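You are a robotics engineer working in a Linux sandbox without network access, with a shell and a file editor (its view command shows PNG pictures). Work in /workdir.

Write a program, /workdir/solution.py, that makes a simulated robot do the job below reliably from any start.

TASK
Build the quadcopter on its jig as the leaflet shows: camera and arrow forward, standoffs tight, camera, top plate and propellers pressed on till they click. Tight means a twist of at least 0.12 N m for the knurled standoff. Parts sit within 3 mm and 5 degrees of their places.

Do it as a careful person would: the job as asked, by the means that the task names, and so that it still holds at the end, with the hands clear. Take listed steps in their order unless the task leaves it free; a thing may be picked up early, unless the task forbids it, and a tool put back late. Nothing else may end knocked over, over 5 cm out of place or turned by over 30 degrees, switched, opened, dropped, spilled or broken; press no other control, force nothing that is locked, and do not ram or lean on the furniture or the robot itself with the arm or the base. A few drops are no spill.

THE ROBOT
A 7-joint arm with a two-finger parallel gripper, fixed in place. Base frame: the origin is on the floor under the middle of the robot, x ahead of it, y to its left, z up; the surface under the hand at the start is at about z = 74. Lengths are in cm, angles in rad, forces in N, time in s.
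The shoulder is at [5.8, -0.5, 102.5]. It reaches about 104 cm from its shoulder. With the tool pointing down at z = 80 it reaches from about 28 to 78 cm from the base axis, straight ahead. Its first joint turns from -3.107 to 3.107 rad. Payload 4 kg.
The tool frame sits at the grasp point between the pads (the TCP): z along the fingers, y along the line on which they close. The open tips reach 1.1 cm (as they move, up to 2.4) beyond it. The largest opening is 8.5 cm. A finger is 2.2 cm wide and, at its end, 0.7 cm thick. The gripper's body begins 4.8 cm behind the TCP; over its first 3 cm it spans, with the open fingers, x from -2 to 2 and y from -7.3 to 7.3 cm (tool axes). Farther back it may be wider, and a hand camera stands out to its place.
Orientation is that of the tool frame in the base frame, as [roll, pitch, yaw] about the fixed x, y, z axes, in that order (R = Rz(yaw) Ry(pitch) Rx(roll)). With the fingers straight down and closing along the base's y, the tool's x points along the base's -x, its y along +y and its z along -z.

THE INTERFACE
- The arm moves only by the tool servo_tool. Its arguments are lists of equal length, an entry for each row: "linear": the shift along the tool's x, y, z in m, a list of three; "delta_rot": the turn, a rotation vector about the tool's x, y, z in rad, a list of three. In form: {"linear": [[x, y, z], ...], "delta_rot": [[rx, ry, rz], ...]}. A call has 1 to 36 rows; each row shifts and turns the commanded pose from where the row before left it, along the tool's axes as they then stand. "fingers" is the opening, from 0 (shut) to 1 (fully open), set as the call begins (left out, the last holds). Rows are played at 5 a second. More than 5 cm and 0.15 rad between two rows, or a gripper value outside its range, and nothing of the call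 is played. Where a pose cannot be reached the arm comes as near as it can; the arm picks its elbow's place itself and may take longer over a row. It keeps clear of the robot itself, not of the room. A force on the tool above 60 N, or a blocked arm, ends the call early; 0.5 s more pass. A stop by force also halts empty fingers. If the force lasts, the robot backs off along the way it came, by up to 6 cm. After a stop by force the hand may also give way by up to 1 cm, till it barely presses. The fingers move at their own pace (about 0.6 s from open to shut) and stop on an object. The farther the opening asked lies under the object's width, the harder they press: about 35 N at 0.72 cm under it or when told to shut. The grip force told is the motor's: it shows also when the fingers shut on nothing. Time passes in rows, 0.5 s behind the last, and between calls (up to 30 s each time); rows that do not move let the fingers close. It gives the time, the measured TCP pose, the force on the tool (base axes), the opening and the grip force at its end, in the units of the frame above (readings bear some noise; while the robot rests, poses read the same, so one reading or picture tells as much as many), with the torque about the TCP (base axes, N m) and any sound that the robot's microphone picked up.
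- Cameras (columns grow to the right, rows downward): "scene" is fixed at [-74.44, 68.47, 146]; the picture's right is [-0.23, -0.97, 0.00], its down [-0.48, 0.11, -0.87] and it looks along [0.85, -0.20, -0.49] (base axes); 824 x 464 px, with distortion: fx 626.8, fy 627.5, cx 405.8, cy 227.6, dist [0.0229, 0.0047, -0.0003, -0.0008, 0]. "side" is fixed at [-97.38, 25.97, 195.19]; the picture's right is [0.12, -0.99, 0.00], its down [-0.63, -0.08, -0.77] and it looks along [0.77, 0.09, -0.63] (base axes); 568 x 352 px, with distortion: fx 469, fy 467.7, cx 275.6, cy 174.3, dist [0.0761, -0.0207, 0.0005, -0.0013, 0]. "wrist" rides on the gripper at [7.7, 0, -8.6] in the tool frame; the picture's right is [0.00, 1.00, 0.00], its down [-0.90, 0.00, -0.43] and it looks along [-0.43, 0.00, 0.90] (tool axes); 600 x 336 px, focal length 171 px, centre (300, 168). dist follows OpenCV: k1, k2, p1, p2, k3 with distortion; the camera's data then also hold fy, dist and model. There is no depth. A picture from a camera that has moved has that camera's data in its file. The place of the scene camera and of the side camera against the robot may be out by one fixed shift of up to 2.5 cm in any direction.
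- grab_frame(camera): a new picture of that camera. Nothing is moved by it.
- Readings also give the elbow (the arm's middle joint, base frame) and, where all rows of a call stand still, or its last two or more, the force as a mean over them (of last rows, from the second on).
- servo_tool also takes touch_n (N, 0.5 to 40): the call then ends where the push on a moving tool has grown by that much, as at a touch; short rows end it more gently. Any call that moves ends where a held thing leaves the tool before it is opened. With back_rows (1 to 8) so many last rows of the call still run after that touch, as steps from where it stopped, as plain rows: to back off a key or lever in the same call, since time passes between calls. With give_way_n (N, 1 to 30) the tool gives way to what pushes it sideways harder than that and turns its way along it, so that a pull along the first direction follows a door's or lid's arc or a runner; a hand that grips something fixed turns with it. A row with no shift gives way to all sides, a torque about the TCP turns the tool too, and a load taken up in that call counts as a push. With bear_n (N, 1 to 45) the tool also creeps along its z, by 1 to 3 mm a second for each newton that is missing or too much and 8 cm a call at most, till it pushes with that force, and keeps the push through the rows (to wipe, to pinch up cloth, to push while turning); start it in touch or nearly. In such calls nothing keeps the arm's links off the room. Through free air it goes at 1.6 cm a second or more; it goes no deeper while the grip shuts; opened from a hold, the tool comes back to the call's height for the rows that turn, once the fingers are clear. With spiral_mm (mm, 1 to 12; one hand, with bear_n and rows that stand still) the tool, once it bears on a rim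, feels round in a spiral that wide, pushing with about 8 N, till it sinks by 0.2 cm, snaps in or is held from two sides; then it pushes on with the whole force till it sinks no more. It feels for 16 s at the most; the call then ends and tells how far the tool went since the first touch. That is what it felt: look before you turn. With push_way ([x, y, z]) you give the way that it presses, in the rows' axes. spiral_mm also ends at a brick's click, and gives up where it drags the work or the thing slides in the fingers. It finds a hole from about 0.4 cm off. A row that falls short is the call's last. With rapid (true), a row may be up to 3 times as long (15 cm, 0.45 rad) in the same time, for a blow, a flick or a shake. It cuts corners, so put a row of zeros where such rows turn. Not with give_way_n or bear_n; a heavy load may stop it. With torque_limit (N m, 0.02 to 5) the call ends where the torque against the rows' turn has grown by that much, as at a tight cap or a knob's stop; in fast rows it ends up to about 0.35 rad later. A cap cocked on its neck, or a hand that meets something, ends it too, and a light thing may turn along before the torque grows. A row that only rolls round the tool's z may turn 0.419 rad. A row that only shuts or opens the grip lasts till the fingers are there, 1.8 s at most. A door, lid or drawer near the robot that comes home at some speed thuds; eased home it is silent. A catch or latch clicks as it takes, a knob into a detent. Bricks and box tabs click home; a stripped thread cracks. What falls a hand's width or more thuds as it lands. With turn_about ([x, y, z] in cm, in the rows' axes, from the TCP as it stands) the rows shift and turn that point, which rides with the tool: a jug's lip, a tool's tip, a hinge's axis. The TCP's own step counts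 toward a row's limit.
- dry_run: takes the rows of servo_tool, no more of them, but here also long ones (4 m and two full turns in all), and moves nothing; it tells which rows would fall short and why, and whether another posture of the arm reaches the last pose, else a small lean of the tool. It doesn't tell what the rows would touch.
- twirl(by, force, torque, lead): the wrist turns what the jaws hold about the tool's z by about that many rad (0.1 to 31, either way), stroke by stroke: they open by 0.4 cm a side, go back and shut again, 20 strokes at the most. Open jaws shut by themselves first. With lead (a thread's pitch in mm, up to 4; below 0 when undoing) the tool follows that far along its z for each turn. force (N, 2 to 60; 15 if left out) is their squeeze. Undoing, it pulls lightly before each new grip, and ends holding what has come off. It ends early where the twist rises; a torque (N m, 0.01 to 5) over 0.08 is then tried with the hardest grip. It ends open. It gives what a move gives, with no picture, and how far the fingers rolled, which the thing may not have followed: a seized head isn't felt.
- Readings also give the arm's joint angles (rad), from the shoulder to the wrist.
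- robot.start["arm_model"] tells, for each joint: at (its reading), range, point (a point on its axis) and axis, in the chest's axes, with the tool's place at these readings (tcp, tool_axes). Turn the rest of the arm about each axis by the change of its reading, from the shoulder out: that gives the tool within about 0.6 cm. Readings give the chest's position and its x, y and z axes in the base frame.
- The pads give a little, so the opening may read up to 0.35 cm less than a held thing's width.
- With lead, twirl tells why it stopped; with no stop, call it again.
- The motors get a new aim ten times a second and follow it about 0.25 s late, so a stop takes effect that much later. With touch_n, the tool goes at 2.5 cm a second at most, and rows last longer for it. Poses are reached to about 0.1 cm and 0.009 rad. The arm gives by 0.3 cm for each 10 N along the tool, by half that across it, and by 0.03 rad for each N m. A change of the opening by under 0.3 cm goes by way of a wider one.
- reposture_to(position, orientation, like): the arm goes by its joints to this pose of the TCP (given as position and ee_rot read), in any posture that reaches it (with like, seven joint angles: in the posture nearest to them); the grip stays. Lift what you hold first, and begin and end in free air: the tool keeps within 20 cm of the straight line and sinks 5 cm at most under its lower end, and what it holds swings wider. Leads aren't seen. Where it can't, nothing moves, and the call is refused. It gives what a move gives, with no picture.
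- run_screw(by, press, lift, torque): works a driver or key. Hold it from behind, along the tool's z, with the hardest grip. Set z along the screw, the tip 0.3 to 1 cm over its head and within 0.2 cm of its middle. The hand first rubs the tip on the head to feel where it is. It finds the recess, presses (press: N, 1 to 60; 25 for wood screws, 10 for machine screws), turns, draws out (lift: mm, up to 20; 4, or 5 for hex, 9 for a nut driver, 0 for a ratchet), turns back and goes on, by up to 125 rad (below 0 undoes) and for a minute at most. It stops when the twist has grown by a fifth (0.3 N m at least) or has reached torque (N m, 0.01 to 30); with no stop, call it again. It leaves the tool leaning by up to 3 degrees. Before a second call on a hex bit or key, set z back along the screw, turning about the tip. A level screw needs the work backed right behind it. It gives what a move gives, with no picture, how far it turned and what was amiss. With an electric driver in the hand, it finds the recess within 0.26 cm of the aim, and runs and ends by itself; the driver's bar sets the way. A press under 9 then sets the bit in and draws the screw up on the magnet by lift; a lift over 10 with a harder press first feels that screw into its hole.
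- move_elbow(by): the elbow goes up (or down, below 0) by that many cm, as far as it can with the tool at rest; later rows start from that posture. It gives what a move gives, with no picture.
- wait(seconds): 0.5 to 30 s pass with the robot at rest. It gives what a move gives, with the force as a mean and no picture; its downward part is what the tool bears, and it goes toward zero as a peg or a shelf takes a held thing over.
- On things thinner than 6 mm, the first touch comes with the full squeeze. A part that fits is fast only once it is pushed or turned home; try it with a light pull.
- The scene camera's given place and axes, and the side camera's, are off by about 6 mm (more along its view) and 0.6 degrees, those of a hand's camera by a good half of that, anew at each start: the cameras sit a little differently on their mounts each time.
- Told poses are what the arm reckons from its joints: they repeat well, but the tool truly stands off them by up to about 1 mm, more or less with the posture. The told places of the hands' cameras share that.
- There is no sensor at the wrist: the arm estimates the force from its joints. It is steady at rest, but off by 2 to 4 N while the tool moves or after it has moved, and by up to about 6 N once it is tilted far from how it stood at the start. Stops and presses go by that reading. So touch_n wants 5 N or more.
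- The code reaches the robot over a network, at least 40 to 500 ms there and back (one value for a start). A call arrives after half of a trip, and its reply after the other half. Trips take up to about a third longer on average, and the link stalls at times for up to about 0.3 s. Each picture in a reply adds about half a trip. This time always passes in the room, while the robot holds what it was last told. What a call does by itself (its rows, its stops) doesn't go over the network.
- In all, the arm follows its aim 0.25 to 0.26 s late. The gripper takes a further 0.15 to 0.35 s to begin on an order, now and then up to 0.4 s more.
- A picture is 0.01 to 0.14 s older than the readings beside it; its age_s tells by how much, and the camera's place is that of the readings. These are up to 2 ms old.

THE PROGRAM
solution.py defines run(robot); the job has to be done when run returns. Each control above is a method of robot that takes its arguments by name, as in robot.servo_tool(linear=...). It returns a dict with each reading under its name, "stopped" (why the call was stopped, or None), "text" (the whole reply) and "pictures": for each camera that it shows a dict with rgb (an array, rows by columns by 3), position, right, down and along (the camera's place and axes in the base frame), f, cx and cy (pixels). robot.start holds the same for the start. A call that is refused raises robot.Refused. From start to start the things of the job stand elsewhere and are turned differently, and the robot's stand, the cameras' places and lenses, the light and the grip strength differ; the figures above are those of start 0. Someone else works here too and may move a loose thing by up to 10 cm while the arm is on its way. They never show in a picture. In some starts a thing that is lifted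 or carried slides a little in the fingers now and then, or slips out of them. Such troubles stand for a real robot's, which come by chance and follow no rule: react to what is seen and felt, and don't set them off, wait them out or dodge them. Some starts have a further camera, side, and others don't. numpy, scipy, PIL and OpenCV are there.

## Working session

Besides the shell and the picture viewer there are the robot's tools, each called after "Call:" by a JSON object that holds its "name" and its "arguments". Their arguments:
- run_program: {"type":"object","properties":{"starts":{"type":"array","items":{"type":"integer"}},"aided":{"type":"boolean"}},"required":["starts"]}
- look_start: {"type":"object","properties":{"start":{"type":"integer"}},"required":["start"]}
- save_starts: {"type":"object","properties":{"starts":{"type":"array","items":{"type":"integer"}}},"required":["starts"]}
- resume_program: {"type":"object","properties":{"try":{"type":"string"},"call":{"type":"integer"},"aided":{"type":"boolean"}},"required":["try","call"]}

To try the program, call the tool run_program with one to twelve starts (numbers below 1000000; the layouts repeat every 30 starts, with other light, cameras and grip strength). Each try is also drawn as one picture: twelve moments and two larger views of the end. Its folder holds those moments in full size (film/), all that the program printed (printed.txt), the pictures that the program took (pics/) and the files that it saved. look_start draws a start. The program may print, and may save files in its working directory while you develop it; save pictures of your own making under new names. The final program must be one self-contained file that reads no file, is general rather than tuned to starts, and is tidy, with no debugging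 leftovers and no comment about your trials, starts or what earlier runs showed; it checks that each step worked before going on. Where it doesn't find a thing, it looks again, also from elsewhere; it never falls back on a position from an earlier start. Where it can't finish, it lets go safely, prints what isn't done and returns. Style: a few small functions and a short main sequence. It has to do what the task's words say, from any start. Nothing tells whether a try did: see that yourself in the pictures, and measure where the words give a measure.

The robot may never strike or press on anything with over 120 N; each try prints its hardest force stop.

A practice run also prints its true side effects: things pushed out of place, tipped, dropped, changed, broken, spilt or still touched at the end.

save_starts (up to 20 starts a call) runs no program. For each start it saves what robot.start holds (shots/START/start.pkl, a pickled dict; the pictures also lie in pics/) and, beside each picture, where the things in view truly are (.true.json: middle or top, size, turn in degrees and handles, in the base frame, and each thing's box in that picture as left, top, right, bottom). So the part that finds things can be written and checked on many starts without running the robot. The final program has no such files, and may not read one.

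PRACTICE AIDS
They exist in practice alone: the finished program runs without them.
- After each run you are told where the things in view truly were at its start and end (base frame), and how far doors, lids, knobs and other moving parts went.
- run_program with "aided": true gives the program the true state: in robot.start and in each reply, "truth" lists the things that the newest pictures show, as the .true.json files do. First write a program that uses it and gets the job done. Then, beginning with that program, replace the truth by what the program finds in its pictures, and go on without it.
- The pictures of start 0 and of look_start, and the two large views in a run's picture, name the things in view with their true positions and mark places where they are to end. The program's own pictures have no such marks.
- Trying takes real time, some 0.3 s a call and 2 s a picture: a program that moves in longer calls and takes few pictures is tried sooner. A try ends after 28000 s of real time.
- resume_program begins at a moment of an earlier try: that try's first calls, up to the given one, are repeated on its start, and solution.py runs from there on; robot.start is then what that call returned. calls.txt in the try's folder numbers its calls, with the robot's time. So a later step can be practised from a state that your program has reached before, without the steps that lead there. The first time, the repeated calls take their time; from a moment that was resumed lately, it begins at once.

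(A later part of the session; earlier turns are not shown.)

View /tmp/a.png

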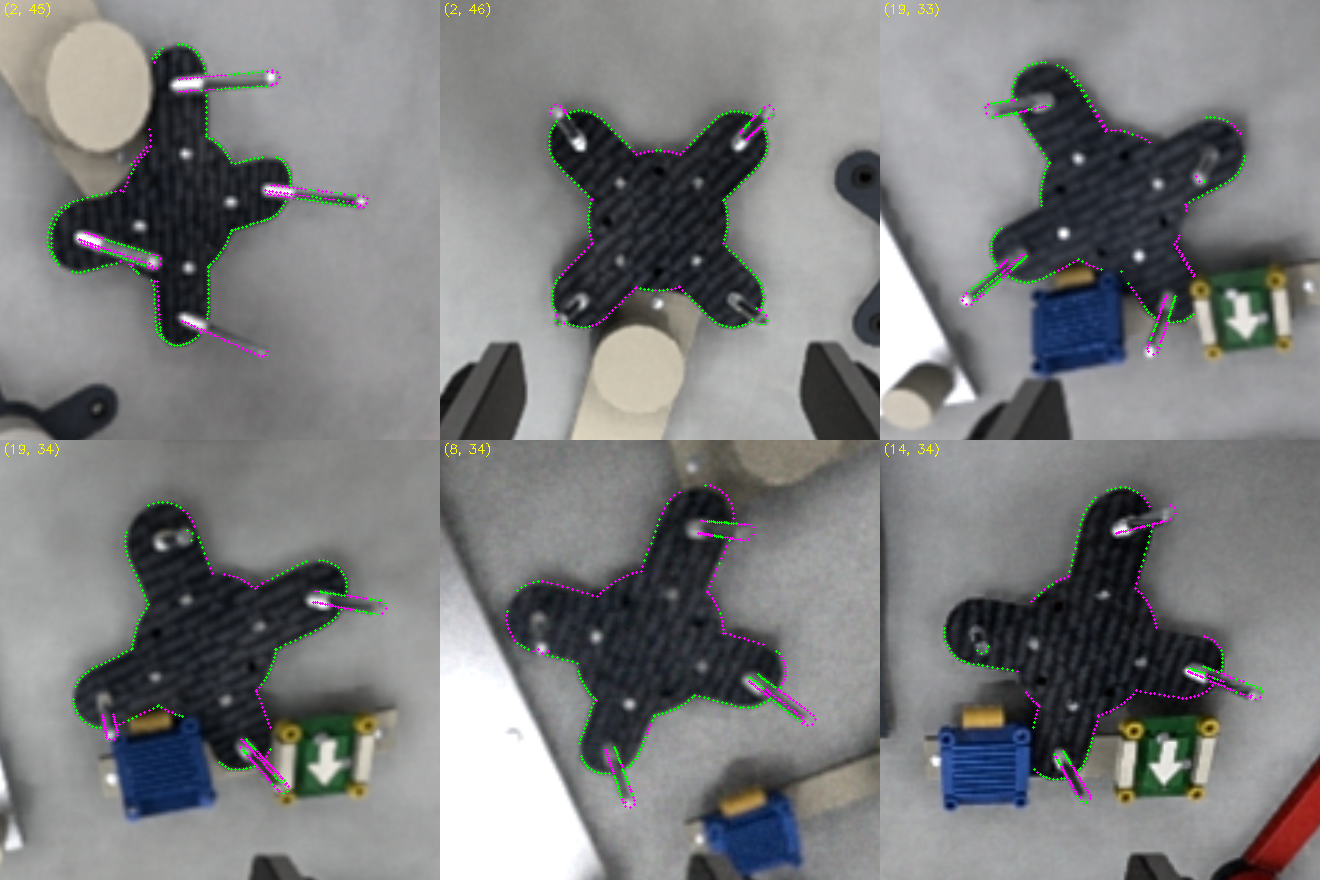

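```bash
cd /workdir/dev; wc -l s*.py; cat mk.sh
```

```text
   32 s0_dev.py
  176 s1_shapes.py
  212 s2_parts.py
  247 s3_sight.py
   96 s4_hand.py
  101 s5_find.py
  195 s6_search.py
  276 s7_plan.py
  335 s8_act.py
   94 s9_main.py
 1764 total
#!/bin/bash
# mk.sh [extra.py] : dev build ; mk.sh final : strip dev lines
cd /workdir/dev
if [ "$1" = final ]; then cat s[1-9]_*.py | grep -v '#dev$' > ../solution.py; else cat s1_*.py s0_dev.py s[2-9]_*.py $1 > ../solution.py; fi
python3 -c "import ast;ast.parse(open('../solution.py').read())" && wc -l ../solution.py
```

```bash
cd /workdir/dev; cat s0_dev.py s1_shapes.py s2_parts.py
```

```text
import pickle as _pk, time as _tm  #dev
_N = [0, '']  #dev
_LOG = ['log.txt']  #dev
def note(*a): print(f'[{_N[0]}]', *a, file=open(_LOG[0], 'a'))  #dev
def fm(g): return '[' + ' '.join('%.1f' % x for x in np.r_[g[:3] * 10, np.degrees(g[3:])]) + ']'  #dev
def fp(T): return '(%.1f %.1f %.2f y%.0f t%.0f)' % (*T[:3, 3], np.degrees(np.arctan2(T[1, 0], T[0, 0])), np.degrees(tilt_of(T)))  #dev
def extra(h): return ' / '.join(l for l in h.text.split('\n') if not l.startswith(('time_s', 'position', 'ee_rot', 'contact_f', 'ft_t', 'gripper_w', 'grip_f', 'joint', 'elbow', 'chest', 'mean f'))).split('; the commanded')[0].replace('the force on the tool changed by as much as was asked', 'TOUCH')[:250]  #dev
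def keep(reply, h):  #dev
    _TRUTH[:] = reply.get('truth') or []; _N[0] += 1; p = dict(reply['pictures']['wrist']); p['rgb'] = cv2.imencode('.png', np.uint8(p['rgb']))[1]  #dev
    _pk.dump((p, h.tool, h.width, dict(vars(h.mount)), reply.get('truth'), state()), open(f'v{_N[0]:03d}.pkl', 'wb'))  #dev
_W = []  #dev
def state():  #dev
    if not _W: return None  #dev
    w = _W[0]; b = w.bench; f = lambda L: [(t.kind.name, t.T, t.trust) for t in L]  #dev
    return dict(jig=b.jig, leaflet=b.leaflet, loose=f(b.loose), built=f(b.built), load=f([w.load] if w.load else []), width=w.grip_width, time=w.hand.time)  #dev
def heard(h):  #dev
    for l in h.text.split('\n'):  #dev
        if l.startswith('heard'): note('  ~', l[:60], 't %.1f' % h.time)  #dev
VERBOSE = 0  #dev
_TRUTH = []  #dev
_NAMES = {'antenna top plate': 'top plate', 'blue motor arm': 'blue arm', 'red motor arm': 'red arm', 'blue speed controller board': 'speed controller', 'green flight controller board': 'flight controller', 'knurled standoff': 'standoff', 'orange nose camera': 'camera', 'studded bottom plate': 'bottom plate'}  #dev
def off_truth(t):  #dev
    c = [u for u in _TRUTH if _NAMES.get(u['name'], u['name']) == t.kind.name]  #dev
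    if not c: return ''  #dev
    w = place(t.T, t.shape.corners); m = (w.min(0) + w.max(0)) / 2 if 0 else t.middle  #dev
    u = min(c, key=lambda u: norm(np.array(u['centre']) - m)); d = (np.array(u['centre']) - m) * 10  #dev
    return '' if norm(d) > 50 else 'T(%.0f %.0f %.0f t%s)' % (*d, u.get('tilt', 0))  #dev
def report(b):  #dev
    note('leaflet', fp(inv(b.jig) @ b.leaflet), 'missing', [(k.name, n) for k, n in (b.wanted() - Counter(t.kind for t in b.loose)).items()], 'weak', [(t.kind.name, round(t.trust, 2)) for t in b.loose if t.trust < .3])  #dev
    _pk.dump((b.jig, b.leaflet, [(t.kind.name, t.T, t.trust) for t in b.loose]), open(f'bench{_N[0]:03d}.pkl', 'wb'))  #dev
def finish(w):  #dev
    w.look(); print('built', len(w.bench.built), 't %.0f cpu %.0f' % (w.hand.time, _tm.process_time()))  #dev
from collections import Counter, namedtuple
from contextlib import suppress
from functools import cached_property, lru_cache
from itertools import product

import numpy as np
import cv2
from scipy.spatial import ConvexHull
from scipy.spatial.transform import Rotation

# Lengths are in cm, angles in rad, poses are 4 x 4 matrices.

X, Y, Z = np.eye(3)
QUARTERS = np.pi / 2 * np.arange(4)
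DIAGONALS = QUARTERS + np.pi / 4


# ---------------------------------------------------------------- poses

def pose(at=(0, 0, 0), turn=(0, 0, 0)):
    T = np.eye(4)
    T[:3, :3], T[:3, 3] = Rotation.from_rotvec(np.array(turn, float)).as_matrix(), at
    return T


def yawed(angle):
    return pose(turn=angle * Z)


def inv(T):
    return np.linalg.inv(T)


def place(T, points):
    return np.asarray(points) @ T[:3, :3].T + T[:3, 3]


def shifted(T, by):
    T = T.copy()
    T[..., :3, 3] += by
    return T


def turn_of(T):
    return Rotation.from_matrix(T[:3, :3]).as_rotvec()


def unit(v):
    return v / np.maximum(np.linalg.norm(v, axis=-1, keepdims=True), 1e-9)


def norm(v):
    return np.linalg.norm(v, axis=-1)


def wrap(angle):
    return (angle + np.pi) % (2 * np.pi) - np.pi


def polar(radius, angle, z=0.0):
    return np.array([radius * np.cos(angle), radius * np.sin(angle), z])


def ramp(value, low, high):
    return np.clip((value - low) / (high - low), 0, 1)


def tilt_of(T):
    return np.arccos(np.clip(T[2, 2], -1, 1))


def swing(a, b):
    """The shortest turn that takes direction a to direction b."""
    axis = np.cross(a, b)
    return unit(axis) * np.arctan2(norm(axis), a @ b)


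# ---------------------------------------------------------------- shapes

PAINTS = RED, BLUE, GREEN, ORANGE, DARK, GOLD, BEIGE, WHITE, STEEL, GREY, PAPER, MIXED = range(12)
VIVID, BRIGHT = PAINTS[:BEIGE], [RED, BLUE, GREEN, ORANGE, GOLD]


def box(x, y, z, paint):
    return np.array([[a, b, c] for a in x for b in y for c in z], float), paint


def disc(radius, z, paint, at=(0, 0), top=None, sides=24):
    angles = np.arange(sides) * 2 * np.pi / sides
    return np.array([polar(r, a, h) + [*at, 0] for r, h in zip((radius, top or radius), z) for a in angles]), paint


def lobe(reach, radius, z, paint):
    tip = [polar(radius, a) + reach * X for a in np.linspace(-np.pi / 2, np.pi / 2, 13)]
    return np.array([p + h * Z for p in tip + [radius * Y, -radius * Y] for h in z]), paint


def moved(T, *pieces):
    return [(place(T, corners), paint) for corners, paint in pieces]


def around(angles, *pieces):
    return [piece for angle in angles for piece in moved(yawed(angle), *pieces)]


def thinned(points, cell):
    return points[np.unique((points / cell).round(), axis=0, return_index=True)[1]]


class Shape:
    """A body of convex painted pieces, with points along its edges and over its skin."""

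    def __init__(self, pieces, pitch=0.2):
        self.pieces, self.pitch, self.solids, edges, skin = pieces, pitch, [], [], []
        for number, (corners, paint) in enumerate(pieces):
            hull = ConvexHull(corners)
            planes = hull.equations[np.unique(hull.equations.round(4), axis=0, return_index=True)[1]]
            middle = (corners.min(0) + corners.max(0)) / 2
            self.solids.append((planes, middle, norm(corners - middle).max(), paint))
            edges += [np.c_[e, np.full((len(e), 2), (paint, number))] for e in self.hull_edges(hull, pitch)]
            skin += [np.c_[s, np.full((len(s), 2), (paint, number))] for s in self.hull_skin(hull, pitch)]
        self.middles = np.array([solid[1] for solid in self.solids])
        self.radii = np.array([solid[2] for solid in self.solids])
        edges, skin = np.vstack(edges), np.vstack(skin)
        edges = edges[~self.buried(edges[:, :3] + 0.02 * unit(edges[:, 6:9] + edges[:, 9:12]))]
        skin = skin[~self.buried(skin[:, :3] + 0.02 * skin[:, 3:6])]
        self.edge, self.along, self.left, self.right = np.split(edges[:, :12], 4, axis=1)
        self.edge_paint, self.edge_piece = edges[:, 12:].astype(int).T
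        self.skin, self.facing, self.skin_paint = skin[:, :3], skin[:, 3:6], skin[:, 6].astype(int)
        self.corners = np.vstack([corners for corners, _ in pieces])
        self.middle = (self.corners.min(0) + self.corners.max(0)) / 2
        self.radius = norm(self.corners - self.middle).max()
        self.cloud = thinned(np.vstack([self.edge, self.skin]), 0.3)

    @staticmethod
    def hull_edges(hull, pitch):
        for i, (corners, neighbours) in enumerate(zip(hull.simplices, hull.neighbors)):
            for k, j in enumerate(neighbours):
                left, right = hull.equations[[i, j], :3]
                if i < j and left @ right < 0.99999:
                    a, b = hull.points[np.delete(corners, k)]
                    n = max(1, round(norm(b - a) / pitch))
                    points = a + np.outer(np.arange(n) + 0.5, b - a) / n
                    yield np.c_[points, np.tile(np.r_[unit(b - a), left, right], (n, 1))]

    @staticmethod
    def hull_skin(hull, pitch):
        chance = np.random.default_rng(0)
        for (a, b, c), plane in zip(hull.points[hull.simplices], hull.equations):
            n = int(norm(np.cross(b - a, c - a)) / 2 / pitch ** 2 + chance.random())
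            yield np.c_[chance.dirichlet((1, 1, 1), n) @ [a, b, c], np.tile(plane[:3], (n, 1))]

    def depth(self, points):
        """How far the points are outside the body, at the least (below 0: inside)."""
        least = np.full(len(points), np.inf)
        for planes, middle, radius, _ in self.solids:
            least = np.minimum(least, (points @ planes[:, :3].T + planes[:, 3]).max(1))
        return least

    def buried(self, points):
        return self.depth(points) < 0

    def cast(self, eye, rays):
        """Distance to, and paint of, the first piece on each unit ray (inf and GREY where there is none)."""
        first, paints = np.full(len(rays), np.inf), np.full(len(rays), GREY)
        to = self.middles - eye
        near = (to ** 2).sum(1)[:, None] - (to @ rays.T) ** 2 < self.radii[:, None] ** 2
        for k in np.flatnonzero(near.any(1)):
            planes, _, _, paint = self.solids[k]
            which = np.flatnonzero(near[k])
            slope = rays[which] @ planes[:, :3].T + 1e-12
            cut = -(planes[:, :3] @ eye + planes[:, 3]) / slope
            enter = np.where(slope < 0, cut, 0).max(1)
            hit = (enter < np.where(slope > 0, cut, np.inf).min(1)) & (enter < first[which])
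            first[which[hit]], paints[which[hit]] = enter[hit], paint
        return first, paints


# ---------------------------------------------------------------- the kit
# A part's frame lies in the middle of its underside, x forward. An arm's lies in the middle of the airframe.

def arrow(tail, neck, point, shaft, head, z, paint):
    tip = np.array([[x, y, h] for x, y in ((neck, head), (neck, -head), (point, 0)) for h in z])
    return [box((tail, neck), (-shaft, shaft), z, paint), (tip, paint)]


def plate(radius, lobes, thick):
    return [disc(radius, (0, thick), DARK, sides=36), *around(DIAGONALS, lobe(4.5, lobes, (0, thick), DARK))]


def pins(angles, reach, radius, z):
    return around(angles, disc(radius, z, STEEL, (reach, 0), sides=6))


def jig_pieces():
    return [disc(3.39, (.6, 2.5), BEIGE, sides=48), *around(DIAGONALS, disc(1.09, (.6, 2.78), BEIGE, (14, 0))),
            *arrow(6.3, 7.8, 9.27, .37, 1.05, (.6, .63), DARK)]


def rack_pieces():
    """The racks that are screwed to the bench round the jig."""
    tray = [box((-13, 12), (-32.4, -20.6), (0, .4), BEIGE),
            *(box((-12, 11), (y - .5, y + .5), (.4, 1.5), BEIGE) for y in (-31.7, -21.7))]
    strip = [box((-8, 10.9), (-40.7, -38.4), (0, .4), BEIGE),
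             *(disc(.2, (.4, 1.5), BEIGE, (x, -39.5), sides=6) for x in (-5.75, -.95, 3.85, 8.65))]
    pucks = [box((-8.45, -4.55), (19.7, 38.7), (0, .4), BEIGE), *(disc(1.9, (.4, 1.8), BEIGE, (-6.5, y)) for y in (23, 35.4))]
    blocks = [box((7.6, 9.5), (15.7, 28.7), (0, .4), BEIGE),
              *(box((7.5, 9.6), (y - 1.05, y + 1.05), (.4, 1.2), BEIGE) for y in (18.55, 25.95))]
    rail = [box((17.75, 20.05), (-26.1, 26.1), (0, .4), BEIGE),
            *(disc(r, (.4, h), BEIGE, (18.9, y), sides=8) for y in (-24, -8, 8, 24) for r, h in ((.55, 1.1), (.2, 1.8)))]
    return [box((-11.5, 11.5), (-11.5, 11.5), (0, .6), GREY), *tray, *strip, *pucks, *blocks, *rail]


def sheet_pieces(height):
    return moved(pose(turn=-np.pi / 6 * Y), box((-.1, 0), (-21, 21), (0, height), PAPER))


def leaflet_pieces():
    """The lower part of the leaflet, which leans back, and the bare bench round its foot."""
    sides = [box((-4, 0), y, (-.1, 0), GREY) for y in ((21, 25), (-25, -21))]
    return [*sheet_pieces(8), box((0, 4), (-25, 25), (-.1, 0), GREY), *sides]


def leaflet_room():
    return [(np.array([[x, y, z] for x, z in ((.8, 0), (-14.8, 28), (-18, 28), (-18, 0)) for y in (-22, 22)]), PAPER)]


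def bottom_pieces():
    return plate(2.9, 1.3, .27) + pins(DIAGONALS, 4.5, .2, (.27, 4.9))


def top_pieces():
    return [*plate(2.61, 1.11, .2), disc(2, (.2, 1.48), WHITE, sides=36)]


def standoff_pieces():
    return [disc(.59, (0, 1.82), GOLD), disc(.8, (1.82, 3.18), GOLD), disc(.28, (-.03, 3.21), MIXED, sides=8)]


def clamp_pieces():
    cradle = around([0, np.pi], box((-1, 1), (1, 1.3), (.2, 1.1), GOLD), box((1, 1.3), (-1, 1), (.2, .6), GOLD))
    return [*plate(2.92, 1.31, .2), box((0, 6.97), (-1.42, 1.42), (0, .2), DARK), *moved(pose(5.6 * X), *cradle),
            *pins(DIAGONALS, 2.157, .14, (.2, 2.2))]


def arm_pieces(paint):
    motor = [disc(1.6, (0, .4), DARK), disc(1.25, (.4, .9), DARK), disc(1.41, (.9, 2.05), paint),
             disc(1.41, (2.05, 2.4), paint, top=1.05), disc(1, (2.4, 2.43), MIXED, sides=12),
             disc(.25, (2.4, 3.2), MIXED, sides=6)]
    return [box((1.37, 13), (-.9, .9), (0, .5), DARK), box((6.5, 12.5), (-.91, .91), (.02, .73), paint),
            *moved(pose(14 * X), *motor)]


def camera_pieces():
    body = [box((-.96, .96), (-.89, .89), (0, 2.04), ORANGE)]
    return body + moved(pose(1.28 * Z, np.pi / 2 * Y), disc(.61, (.96, 2.08), DARK))


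def board_pieces(paint, sleeves, rails):
    return [box((-1.85, 1.85), (-1.85, 1.85), (.15, .34), paint),
            *around(QUARTERS, disc(.355, (0, .75), sleeves, (1.52, 1.52), sides=12)),
            *around([0, np.pi], box((-1.05, 1.05), (1.35, 1.85), (.15, .77), rails))]


def controller_pieces():
    capacitor = moved(pose((-2.27, 0, .41), np.pi / 2 * X), disc(.4, (-.78, .78), GOLD, sides=12))
    return [*board_pieces(BLUE, BLUE, BLUE), *capacitor]


def flight_pieces():
    return [*board_pieces(GREEN, GOLD, WHITE), box((-1.1, 1.1), (-.78, .78), (.34, .77), GREEN),
            *arrow(-1.02, 0, 1.02, .28, .74, (.77, .8), WHITE)]


def propeller_pieces(paint):
    hand = 1 if paint == RED else -1
    ribs = [np.array([[x, side * half, .48 + side * hand * rise + skin] for side in (-1, 1) for skin in (-.04, .04)])
            for x, half, rise in ((.85, .39, .16), (2.7, .79, .25), (4.5, .66, .15), (5.7, .46, .08), (6.35, .13, .02))]
    blade = [(np.vstack(pair), paint) for pair in zip(ribs, ribs[1:])]
    hub = [disc(.9, (0, 1.27), paint), disc(.9, (1.27, 1.75), paint, top=.49), disc(.28, (-.025, 0), DARK, sides=16)]
    return hub + around([0, np.pi], *blade)


def reach_of_tips(width):
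    """How far the fingertips stand beyond the TCP at this opening."""
    return np.sqrt(5.75 ** 2 - (width / 2 - 0.56) ** 2) - 3.38


@lru_cache(200)
def hand_shape(width, cameras=True):
    y, z = width / 2, reach_of_tips(width)

    def slab(half, *section):
        return np.array([[x, *corner] for x in (-half, half) for corner in section]), DARK

    finger = [slab(1.1, (y, z), (y + .7, z), (y + .7, z - 3.8), (y, z - 3.8)),
              slab(.75, (y + .7, z - .7), (y + 1.3, z - 1.3), (y + 1.6, z - 3.8), (y + .7, z - 3.8)),
              slab(1.4, (y + .1, z - 3.8), (y + 1.6, z - 3.8), (y + 3.2, z - 5.4), (6.6, -9.5), (.5, -9.5), (.5, -8))]
    body = [box((-3.1, 3.1), (-2, 2), (-9, -6.9), DARK), disc(4.4, (-31, -9), DARK, sides=12)]
    housings = [box((3, 10), (-1.8, 1.8), (-13, -7.6), DARK), box((3, 8), (-4.8, 4.8), (-18, -14), DARK)]
    return Shape(around([0, np.pi], *finger) + body + housings * cameras, 2.0)


class Kind:
    """A kind of part.
    entry: its height over the seat when it first meets the airframe; stop: where it may come to rest unforced.
    clicks: it is pressed on. spins: it sits on one round post. turns: the turns about z that leave it as it is.
    rests: the ways it can lie. steady: the tilt from which it rights itself."""

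    def __init__(self, name, pieces, paint, handles, entry, stop=0.3, clicks=False, spins=False, turns=(0,), rests=(),
                 steady=0, pitch=0.2):
        self.name, self.shape, self.paint, self.handles = name, Shape(pieces, pitch), paint, handles
        self.entry, self.stop, self.clicks, self.spins, self.steady = entry, stop, clicks, spins, steady
        self.turns = np.array([yawed(turn) for turn in turns])
        self.rests = np.array([np.eye(4), *(pose(turn=turn) for turn in rests)])
        self.area = self.shape.facing[:, 2].clip(0).sum() * pitch ** 2
        self.squarish = len(turns) == 1 and norm(self.shape.middle[:2]) < 2

    def rest_of(self, T):
        """The way of lying that is nearest to a pose."""
        return self.rests[(self.rests[:, 2, :3] @ T[2, :3]).argmax()]


# A handle is a pair of lines for the pads. Its frame lies midway between their lower ends, y across, z along them.
Handle = namedtuple("Handle", "frame width height cost")


def handle(at, across, width, height, cost=0, up=Z):
    frame = pose(at)
    frame[:3, :3] = np.c_[np.cross(across, up), across, up]
    return [Handle(frame, width, height, cost)]


def round_handle(at, *measures):
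    return [h for angle in np.arange(12) * np.pi / 12 for h in handle(at, polar(1, angle), *measures)]


def pin_handles(reach, z, *measures):
    return [h for angle in QUARTERS for h in handle(polar(reach, angle, z), polar(1, angle + np.pi / 2), *measures)]


def flat_handles(x, z, thick, half):
    """Across the thickness of a part that lies on its side."""
    return [h for side in (-1, 1) for h in handle((x, -side * half, z), Z, thick, 2 * half, .5, side * Y)]


def board_handles(back):
    corners = [h for side in (-1, 1) for h in handle(.1 * Z, unit(X + side * Y), 5, .65, 1)]
    return handle(.1 * Z, Y, 3.7, .67) + handle(((1.85 - back) / 2, 0, .05), X, 1.85 + back, .5, .8) + corners


def arm(colour, paint):
    sleeve = [h for x, cost in ((7.8, 0), (9.2, .05), (10.6, .1)) for h in handle((x, 0, .05), Y, 1.82, .68, cost)]
    root = handle((3, 0, .05), Y, 1.8, .45, .8) + handle((5, 0, .05), Y, 1.8, .45, .8)
    handles = sleeve + root + round_handle((14, 0, .85), 2.82, 1.2, .5) + flat_handles(9.5, .37, .73, .6)
    return Kind(f"{colour} arm", arm_pieces(paint), paint, handles, 4.6, rests=SIDEWAYS, steady=.55)


def propeller(colour, paint):
    handles = round_handle((0, 0, .1), 1.8, 1.17) + handle((0, 0, .8), X, 1.8, .47, .5) + flat_handles(0, .87, 1.75, .5)
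    return Kind(f"{colour} propeller", propeller_pieces(paint), paint, handles, .95, clicks=True, spins=True,
                turns=QUARTERS[::2], rests=SIDEWAYS, steady=.55, pitch=.15)


SIDEWAYS, ENDWAYS, OVER = [np.pi / 2 * X, -np.pi / 2 * X], [np.pi / 2 * Y, -np.pi / 2 * Y], [np.pi * X]
BOTTOM = Kind("bottom plate", bottom_pieces(), DARK, pin_handles(3.18, 2, 6.76, 2.9), .6, turns=QUARTERS)
CLAMP = Kind("clamp plate", clamp_pieces(), DARK,
             pin_handles(1.4, .7, 3.33, 1.5) + handle((5.6, 0, .3), Y, 2.6, .8, .6)
             + handle(.7 * Z, unit(X + Y), 4.6, 1.5, .4) + handle(.7 * Z, unit(X - Y), 4.6, 1.5, .4), 4.1)
STANDOFF = Kind("standoff", standoff_pieces(), GOLD,
                round_handle(1.9 * Z, 1.6, 1.28) + round_handle(3 * Z, 1.6, 1.15, 1, -Z) + flat_handles(0, 1.59, 3.18, .55),
                3.9, .7, spins=True, turns=np.arange(12) * np.pi / 6, rests=SIDEWAYS + OVER, pitch=.12)
CAMERA = Kind("camera", camera_pieces(), ORANGE,
              handle(.7 * Z, Y, 1.78, 1.34) + handle(1.4 * Z, Y, 1.78, 1.4, 0, -Z) + handle((.56, 0, .7), X, 3.04, 1.2, .8),
              .9, clicks=True, rests=SIDEWAYS + ENDWAYS + OVER, steady=.5, pitch=.12)
CONTROLLER = Kind("speed controller", controller_pieces(), BLUE, board_handles(2.67), 2.4, pitch=.15)
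FLIGHT = Kind("flight controller", flight_pieces(), GREEN, board_handles(1.85), 1.6, pitch=.15)
TOP = Kind("top plate", top_pieces(), DARK, round_handle(.35 * Z, 4, 1.13), .75, clicks=True, turns=QUARTERS)
ARMS = arm("blue", BLUE), arm("red", RED)
PROPELLERS = propeller("blue", BLUE), propeller("red", RED)

# The leaflet's steps: each part and its seat on the jig.
STEPS = [(BOTTOM, pose(2.5 * Z)),
         *((ARMS[k % 2], pose(2.78 * Z, angle * Z)) for k, angle in enumerate(DIAGONALS)),
         (CLAMP, pose(3.28 * Z)),
         *((STANDOFF, pose(polar(4.5, angle, 3.48))) for angle in DIAGONALS),
         (CAMERA, pose((5.6, 0, 3.6))), (CONTROLLER, pose(3.55 * Z)), (FLIGHT, pose(4.35 * Z)), (TOP, pose(6.72 * Z)),
         *((PROPELLERS[k % 2], pose(polar(14, angle, 5.25), angle * Z)) for k, angle in enumerate(DIAGONALS))]
```

```bash
cd /workdir/dev; cat s3_sight.py s4_hand.py
```

```text
# ---------------------------------------------------------------- pictures

# Hue, hue tolerance, saturation range and brightness range of each paint; the bench has brightness 1.
LOOKS = np.array([[2, 9, .55, 1, .25, 9], [218, 12, .5, 1, .25, 9], [135, 25, .25, 1, .15, 9], [22, 6, .6, 1, .5, 9],
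                  [0, 180, 0, .45, 0, .5], [45, 9, .39, 1, .2, 9], [48, 22, .11, .33, .45, 9], [0, 180, 0, .2, 1.15, 9],
                  [0, 180, 0, .15, .5, .72], [0, 180, 0, .1, .65, 9], [35, 30, .06, .25, .7, 9], [0, 180, 0, 1, 0, 9]],
                 np.float32)
BINS = 72, 30, 30


def to_hsv(colours):
    return cv2.cvtColor(np.float32(colours).reshape(1, -1, 3), cv2.COLOR_RGB2HSV).reshape(colours.shape)


def likeness(hsv, paint):
    """How much the colours look like the paint, from 0 to 1."""
    hue, sat, bright = np.moveaxis(hsv, -1, 0)
    middle, spread, sat_low, sat_high, low, high = np.moveaxis(LOOKS[paint], -1, 0)
    return (ramp(abs((hue - middle + 180) % 360 - 180), spread + 9, spread)
            * ramp(sat, 0.55 * sat_low - 0.01, sat_low) * ramp(sat, sat_high + 0.15, sat_high)
            * ramp(bright, 0.6 * low - 0.01, low) * ramp(bright, 1.45 * high, high))


def colour_codes(colours):
    """Number each colour by its bin. Code 0 is kept for pixels that tell nothing."""
    hue, sat, bright = np.moveaxis(to_hsv(colours), -1, 0)
    bins = [np.int32(share * n) for share, n in zip((hue / 360, sat, np.sqrt(bright / 2)), BINS)]
    return np.uint16(1 + np.ravel_multi_index(bins, BINS, mode="clip"))


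def colour_tables():
    """For each paint and colour code: the likeness, and how much it speaks for or against the paint being there."""
    hue, sat, root = (np.indices(BINS).reshape(3, -1) + 0.5) / np.array(BINS)[:, None]
    like = np.array([likeness(np.c_[360 * hue, sat, 2 * root ** 2], paint) for paint in PAINTS])
    plain = 1 - like[VIVID].max(0)
    gain = like - (1 - like) * (0.25 + 0.75 * plain)
    gain[BRIGHT] = np.maximum(gain[BRIGHT], ramp(2 * root ** 2, 1.3, 1.5) - 1)
    gain[WHITE] = plain * (1.1 + 0.4 * like[WHITE]) - 0.5
    gain[PAPER] = 1 - 2 * plain * (1 - like[PAPER])
    gain[GREY] = 1 - 2 * like[PAPER]
    return (np.float32(np.pad(table, ((0, 0), (1, 0)))) for table in (like, gain))


LIKE, GAIN = colour_tables()


def told_pose(picture):
    axes = np.c_[picture["right"], picture["down"], picture["along"]]
    return pose(picture["position"], Rotation.from_matrix(axes).as_rotvec())


class Mount:
    """How the hand camera sits. Its told pose is `on_tool` once it is shifted by `shift`; `error` is what remains."""

    def __init__(self, on_tool):
        self.on_tool, self.shift, self.error = on_tool, np.zeros(3), np.eye(4)

    def tie(self, views):
        """Make the camera's told poses agree with the tool's."""
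        A = np.vstack([np.c_[view.reading[:3, :3], -np.eye(3)[:, :2]] for view in views])
        b = np.concatenate([(view.told - view.reading)[:3, 3] for view in views])
        at, self.shift[:2] = np.split(np.linalg.lstsq(A, b, rcond=None)[0], [3])
        turns = Rotation.from_matrix([(inv(view.reading) @ view.told)[:3, :3] for view in views])
        self.on_tool = pose(at, turns.mean().as_rotvec())


class View:
    """A picture of the hand camera."""

    def __init__(self, picture, reading, width, mount, bench=None):
        self.rgb, self.told, self.reading, self.mount = np.uint8(picture["rgb"]), told_pose(picture), reading, mount
        self.tool = shifted(self.told, mount.shift) @ inv(mount.on_tool)
        self.hand = hand_shape(round(width, 1), False), self.tool
        self.focal, self.centre = picture["f"], np.array([picture["cx"], picture["cy"]]) - 0.5
        self.size = np.array(self.rgb.shape[1::-1])
        self.open = self.cover([self.hand], margin=3) == 0
        colours = self.rgb[self.open if bench is None else self.open & (self.cover([bench]) > 0)][::7]
        colours = np.float32(colours if len(colours) > 300 else self.rgb[self.open][::7])
        level = colours.mean(1)
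        plain = (level >= np.percentile(level, 30)) & (np.ptp(colours, axis=1) < 0.25 * level)
        self.white = np.median(colours[plain] if plain.any() else colours, axis=0) + 1
        self.codes = colour_codes(self.rgb / self.white) * self.open

    @property
    def camera(self):
        return shifted(self.told, self.mount.shift) @ self.mount.error

    @property
    def eye(self):
        return self.camera[:3, 3]

    def pixels(self, points):
        local = place(inv(self.camera), points)
        return self.centre + self.focal * local[..., :2] / np.maximum(local[..., 2:], 0.3)

    def shows(self, pixels, margin=1):
        return ((pixels >= margin) & (pixels <= self.size - 1 - margin)).all(-1)

    def colours(self, pixels):
        grid = np.float32(pixels).reshape(len(pixels), -1, 2)
        rgb = cv2.remap(self.rgb, grid, None, cv2.INTER_LINEAR, borderMode=cv2.BORDER_REPLICATE)
        return rgb.reshape(pixels.shape[:-1] + (3,)) / self.white

    def lookup(self, image, points):
        """The image's values where the points appear, 0 outside the picture."""
        pixels = self.pixels(points)
        column, row = np.moveaxis(np.clip(pixels + 0.5, 0, self.size - 1).astype(int), -1, 0)
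        return image[row, column] * self.shows(pixels)

    def cover(self, things, margin=0, paints=PAINTS):
        """The pixels that the things' pieces of these paints take up."""
        mask = np.zeros(self.size[::-1], np.uint8)
        for shape, T in things:
            for corners in (corners for corners, paint in shape.pieces if paint in paints):
                rim = np.int32(np.clip(self.pixels(place(T, corners)), -3e4, 3e4).round())
                cv2.fillConvexPoly(mask, cv2.convexHull(rim), 1)
        return cv2.dilate(mask, np.ones((2 * margin + 1,) * 2))

    def disregard(self, things):
        """Leave out what the things explain. Bright colours on their dark pieces belong to something else."""
        bright = LIKE[BRIGHT].max(0)[self.codes] > 0.5
        self.codes[(self.cover(things, 1, [*BRIGHT, PAPER]) > 0) | (self.cover(things, 1) > bright)] = 0

    def confine(self, things):
        self.codes[self.cover(things) == 0] = 0

    def cast(self, things, points):
        """Distance to and paint of what is seen first toward each point."""
        rays = unit(points - self.eye)
        first, paints = np.full(len(rays), np.inf), np.full(len(rays), GREY)
        for shape, T in things:
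            distance, paint = shape.cast(place(inv(T), self.eye), rays @ T[:3, :3])
            paints = np.where(distance < first, paint, paints)
            first = np.minimum(first, distance)
        return first, paints


# ---------------------------------------------------------------- fitting shapes to edges

def outline(shape, T, view, others):
    """The shape's edge points that the view can see, with their outward normals and the paints on both sides."""
    eye = place(inv(T), view.eye)
    sight = unit(shape.edge - eye)
    left, right = (sight * shape.left).sum(1), (sight * shape.right).sum(1)
    crease = (np.maximum(left, right) < -0.25) & ((shape.left * shape.right).sum(1) < 0.5)
    index = np.flatnonzero(((left * right < 0) | crease) & (shape.edge_paint != MIXED))
    points = place(T, shape.edge[index])
    keep = view.shows(view.pixels(points), 3) & (norm(np.cross(shape.along[index], sight[index])) > 0.3)
    index, points = index[keep], points[keep]
    out = unit(np.cross(shape.along[index], sight[index]))
    out *= np.sign((out * (shape.left + shape.right)[index]).sum(1))[:, None]
    out = out @ T[:3, :3].T
    distance = norm(points - view.eye)
    pixel = (distance / view.focal)[:, None] * out
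    probes = np.vstack([points - 0.1 * pixel, points - 1.3 * pixel, points + 1.3 * pixel])
    own, paints = (a.reshape(3, -1) for a in view.cast([(shape, T)], probes))
    wide = np.vstack([points - 2 * pixel, points + 2 * pixel])
    foreign, beyond = (a.reshape(2, -1) for a in view.cast([view.hand, *others], wide))
    inner, outer = shape.edge_paint[index], np.where(own[2] < foreign[1], paints[2], beyond[1])
    keep = (own[0] > distance - 0.15) & (foreign.min(0) > distance - 0.1) & (paints[1] == inner) & (outer != MIXED) & ((outer != STEEL) | (inner == STEEL))
    keep &= (outer != inner) | (crease[index] & np.isin(inner, (BEIGE, WHITE, ORANGE)))
    return index[keep], out[keep], inner[keep], outer[keep]


def find_edges(view, points, out, inner, outer, reach):
    """Search the picture across each edge. Gives pixels, image normals, offsets along them and weights."""
    pixels = view.pixels(points)
    along = unit(view.pixels(points + 0.01 * np.cross(out, unit(points - view.eye))) - pixels)
    normal = along[:, ::-1] * [1, -1]
    normal *= np.sign(((view.pixels(points + 0.01 * out) - pixels) * normal).sum(1))[:, None]
    steps = np.arange(-reach - 2, reach + 2.1, 0.5)
    line = pixels[:, None] + steps[:, None] * normal[:, None]
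    colours = view.colours(line[:, :, None] + np.outer([-0.7, 0, 0.7], [1, 1]) * along[:, None, None]).mean(2)
    like = likeness(to_hsv(colours), inner[:, None])
    slope = norm(colours[:, 2:] - colours[:, :-2])
    before, here, after = slope[:, 2:-4], slope[:, 3:-3], slope[:, 4:-2]
    inside, outside = like[:, 1:-7], like[:, 7:-1]
    step = np.where((inner == outer)[:, None], 0.5 * inside * outside, inside * (1 - 0.85 * outside))
    quality = (here >= before) * (here > after) * here / (here + 0.15) * (0.05 + step)
    best = (quality * np.exp(-0.5 * (steps[4:-4] / reach) ** 2)).argmax(1)
    at = np.arange(len(points)), best
    bend = np.minimum(before[at] - 2 * here[at] + after[at], -1e-6)
    offset = steps[4:-4][best] + np.clip(0.25 * (before[at] - after[at]) / bend, -0.25, 0.25)
    return pixels, normal, offset, quality[at]


class Edges:
    """The edges of one shape, as found in one view."""

    def __init__(self, shape, T, view, others, reach):
        self.view = view
        self.index, out, inner, outer = outline(shape, T, view, others)
        self.points = shape.edge[self.index]
        self.found = self.normal = np.zeros((0, 2))
        self.quality = np.zeros(0)
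        if len(out):
            pixels, self.normal, offset, self.quality = find_edges(view, place(T, self.points), out, inner, outer, reach)
            self.found = pixels + offset[:, None] * self.normal

    def misfit(self, T):
        return ((self.view.pixels(place(T, self.points)) - self.found) * self.normal).sum(1)

    def slopes(self, T, pivot):
        """How the misfit changes with the shape's pose (about the pivot) and with the camera's mount."""
        camera, points = self.view.camera, place(T, self.points)
        local = place(inv(camera), points)
        push = np.c_[self.normal, -(self.normal * local[:, :2]).sum(1) / local[:, 2]] * self.view.focal / local[:, 2:]
        world = push @ camera[:3, :3].T
        return np.c_[world, np.cross(points - pivot, world)], -np.c_[push, np.cross(local, push)]

    def weights(self, misfit, scale):
        return self.quality / (1 + (misfit / scale) ** 2) ** 2


def nudged(T, step, pivot):
    return pose(pivot + step[:3], step[3:]) @ pose(-pivot) @ T


def gap(T, origin, pivot):
    """The step that takes origin to T, about a pivot given in the shape's own frame."""
    return np.r_[place(T, pivot) - place(origin, pivot), turn_of(T @ inv(origin))]


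def fit(shape, T, views, others=(), reaches=(6, 3, 2), slack=(2, 2, 1, .4, .4, .4), prior=None, axes=np.eye(3)):
    """Fit the pose to the views. slack tells how far it may stray from the prior, along and about the axes."""
    prior = T if prior is None else prior
    spring = np.kron(np.eye(2), axes.T) / np.array(slack)[:, None]
    spring = spring.T @ spring
    for reach in reaches:
        found = [Edges(shape, T, view, others, reach) for view in views]
        for scale in (reach, 0.5 * reach, 0.4 * reach):
            pivot = place(T, shape.middle)
            H, g = spring.copy(), spring @ gap(T, prior, shape.middle)
            for edges in found:
                misfit, J = edges.misfit(T), edges.slopes(T, pivot)[0]
                weighted = J.T * edges.weights(misfit, scale)
                H, g = H + weighted @ J, g + weighted @ misfit
            T = nudged(T, -np.linalg.solve(H, g), pivot)
    return T, support(found, T)


def support(found, T):
    """The share of the expected edges that the pictures bear out."""
    hits = [ramp(e.quality, 0.05, 0.3) * ramp(abs(e.misfit(T)), 1.3, 0.5) for e in found]
    return sum(h.sum() for h in hits) / (sum(map(len, hits)) + 5)


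# ---------------------------------------------------------------- the arm

SHOULDER = np.array([6, 0, 102.5])
UPPER_ARM, FOREARM, WRIST = 42.1, 31.4, 30.95
NEAREST, FARTHEST = 25.5, 72.5
DOWN = pose(turn=np.pi * X)


def bearing(T):
    """The direction in which the arm stretches out for this pose of the tool."""
    wrist = place(T, -WRIST * Z) - SHOULDER
    return np.arctan2(wrist[1], wrist[0])


def lean_and_heading(T):
    lean = swing(Z, -T[:3, 2])
    ahead = pose(turn=-lean) @ T[:, 0]
    return lean, np.arctan2(ahead[1], ahead[0])


def tool_pose(at, heading, lean=(0, 0, 0)):
    return pose(at, lean) @ yawed(heading) @ DOWN


def between(A, B, step=4.5, turn=0.14):
    """Poses from A to B. The hand turns the way that keeps the last joint off its stop."""
    (lean_a, heading_a), (lean_b, heading_b) = lean_and_heading(A), lean_and_heading(B)
    heading_a, heading_b = (bearing(T) + wrap(h - bearing(T)) for T, h in ((A, heading_a), (B, heading_b)))
    if abs(wrap(heading_b - heading_a)) < 0.1 and norm((B - A)[:3, 3]) < 10:
        heading_b = heading_a + wrap(heading_b - heading_a)
    angle = abs(heading_b - heading_a) + norm(lean_b - lean_a)
    count = int(max(norm((B - A)[:3, 3]) / step, angle / turn)) + 1
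    return [tool_pose((A + t * (B - A))[:3, 3], heading_a + t * (heading_b - heading_a), lean_a + t * (lean_b - lean_a))
            for t in np.arange(1, count + 1) / count]


class Hand:
    """The robot. `tool` is the measured pose of the TCP, `aim` the commanded one."""

    def __init__(self, robot):
        self.robot, self.clicks = robot, 0
        self.read(robot.start)
        self.aim, self.mount = self.tool, Mount(inv(self.tool) @ told_pose(robot.start["pictures"]["wrist"]))

    def read(self, reply):
        self.tool = pose(reply["position"], Rotation.from_euler("xyz", reply["ee_rot"]).as_rotvec())
        self.width, self.force = reply["gripper_width"], np.array(reply["contact_force"])
        self.joints, self.text, self.stopped = np.array(reply["joint angles"]), reply["text"], reply["stopped"]
        self.clicks += any(sound in self.text for sound in ("snap", "click"))
        self.time = reply['time_s']; _TRUTH[:] = reply.get('truth') or _TRUTH; heard(self)  #dev

    def rows(self, poses):
        steps = [inv(A) @ B for A, B in zip([self.aim, *poses], poses)]
        return dict(linear=[(S[:3, 3] / 100).tolist() for S in steps], delta_rot=[turn_of(S).tolist() for S in steps])

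    def play(self, poses, **options):
        """Move through the poses. Tells whether all of them were played."""
        for first in range(0, len(poses), 36):
            chunk = poses[first:first + 36]
            self.read(self.robot.servo_tool(**self.rows(chunk), **options))
            if self.stopped or "out of reach" in self.text:
                self.aim = self.tool
                return False
            self.aim = chunk[-1]
        return True

    def go(self, *goals, step=4.5, **options):
        poses = [T for A, B in zip([self.aim, *goals], goals) for T in between(A, B, step, 0.145)]
        done = self.play(poses, **options)
        if "touch_n" not in options and norm((self.tool - self.aim)[:3, 3]) > 0.2:
            self.aim = self.tool
        return done

    def open(self, width, rows=1):
        self.play([self.aim] * rows, fingers=float(np.clip(width / 8.5, 0, 1)))

    def look(self, bench=None):
        """Take a picture. It is taken in free air, where the tool is at its aim."""
        reply = self.robot.grab_frame(camera="wrist")
        keep(reply, self)  #dev
        view = View(reply["pictures"]["wrist"], self.tool, self.width, self.mount, bench)
        self.aim = self.tool = view.tool
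        return view

    def unfold(self, goal):
        """Go to the goal with the elbow up and the arm in one plane."""
        like = [bearing(goal), 0.4, 0, 1.4, 0, 1.3, wrap(lean_and_heading(goal)[1] - bearing(goal))]
        angles = Rotation.from_matrix(goal[:3, :3]).as_euler("xyz")
        try:
            self.read(self.robot.reposture_to(position=goal[:3, 3].tolist(), orientation=angles.tolist(), like=like))
            self.aim = self.tool
        except self.robot.Refused:
            note('refused')  #dev
            self.go(goal)
```

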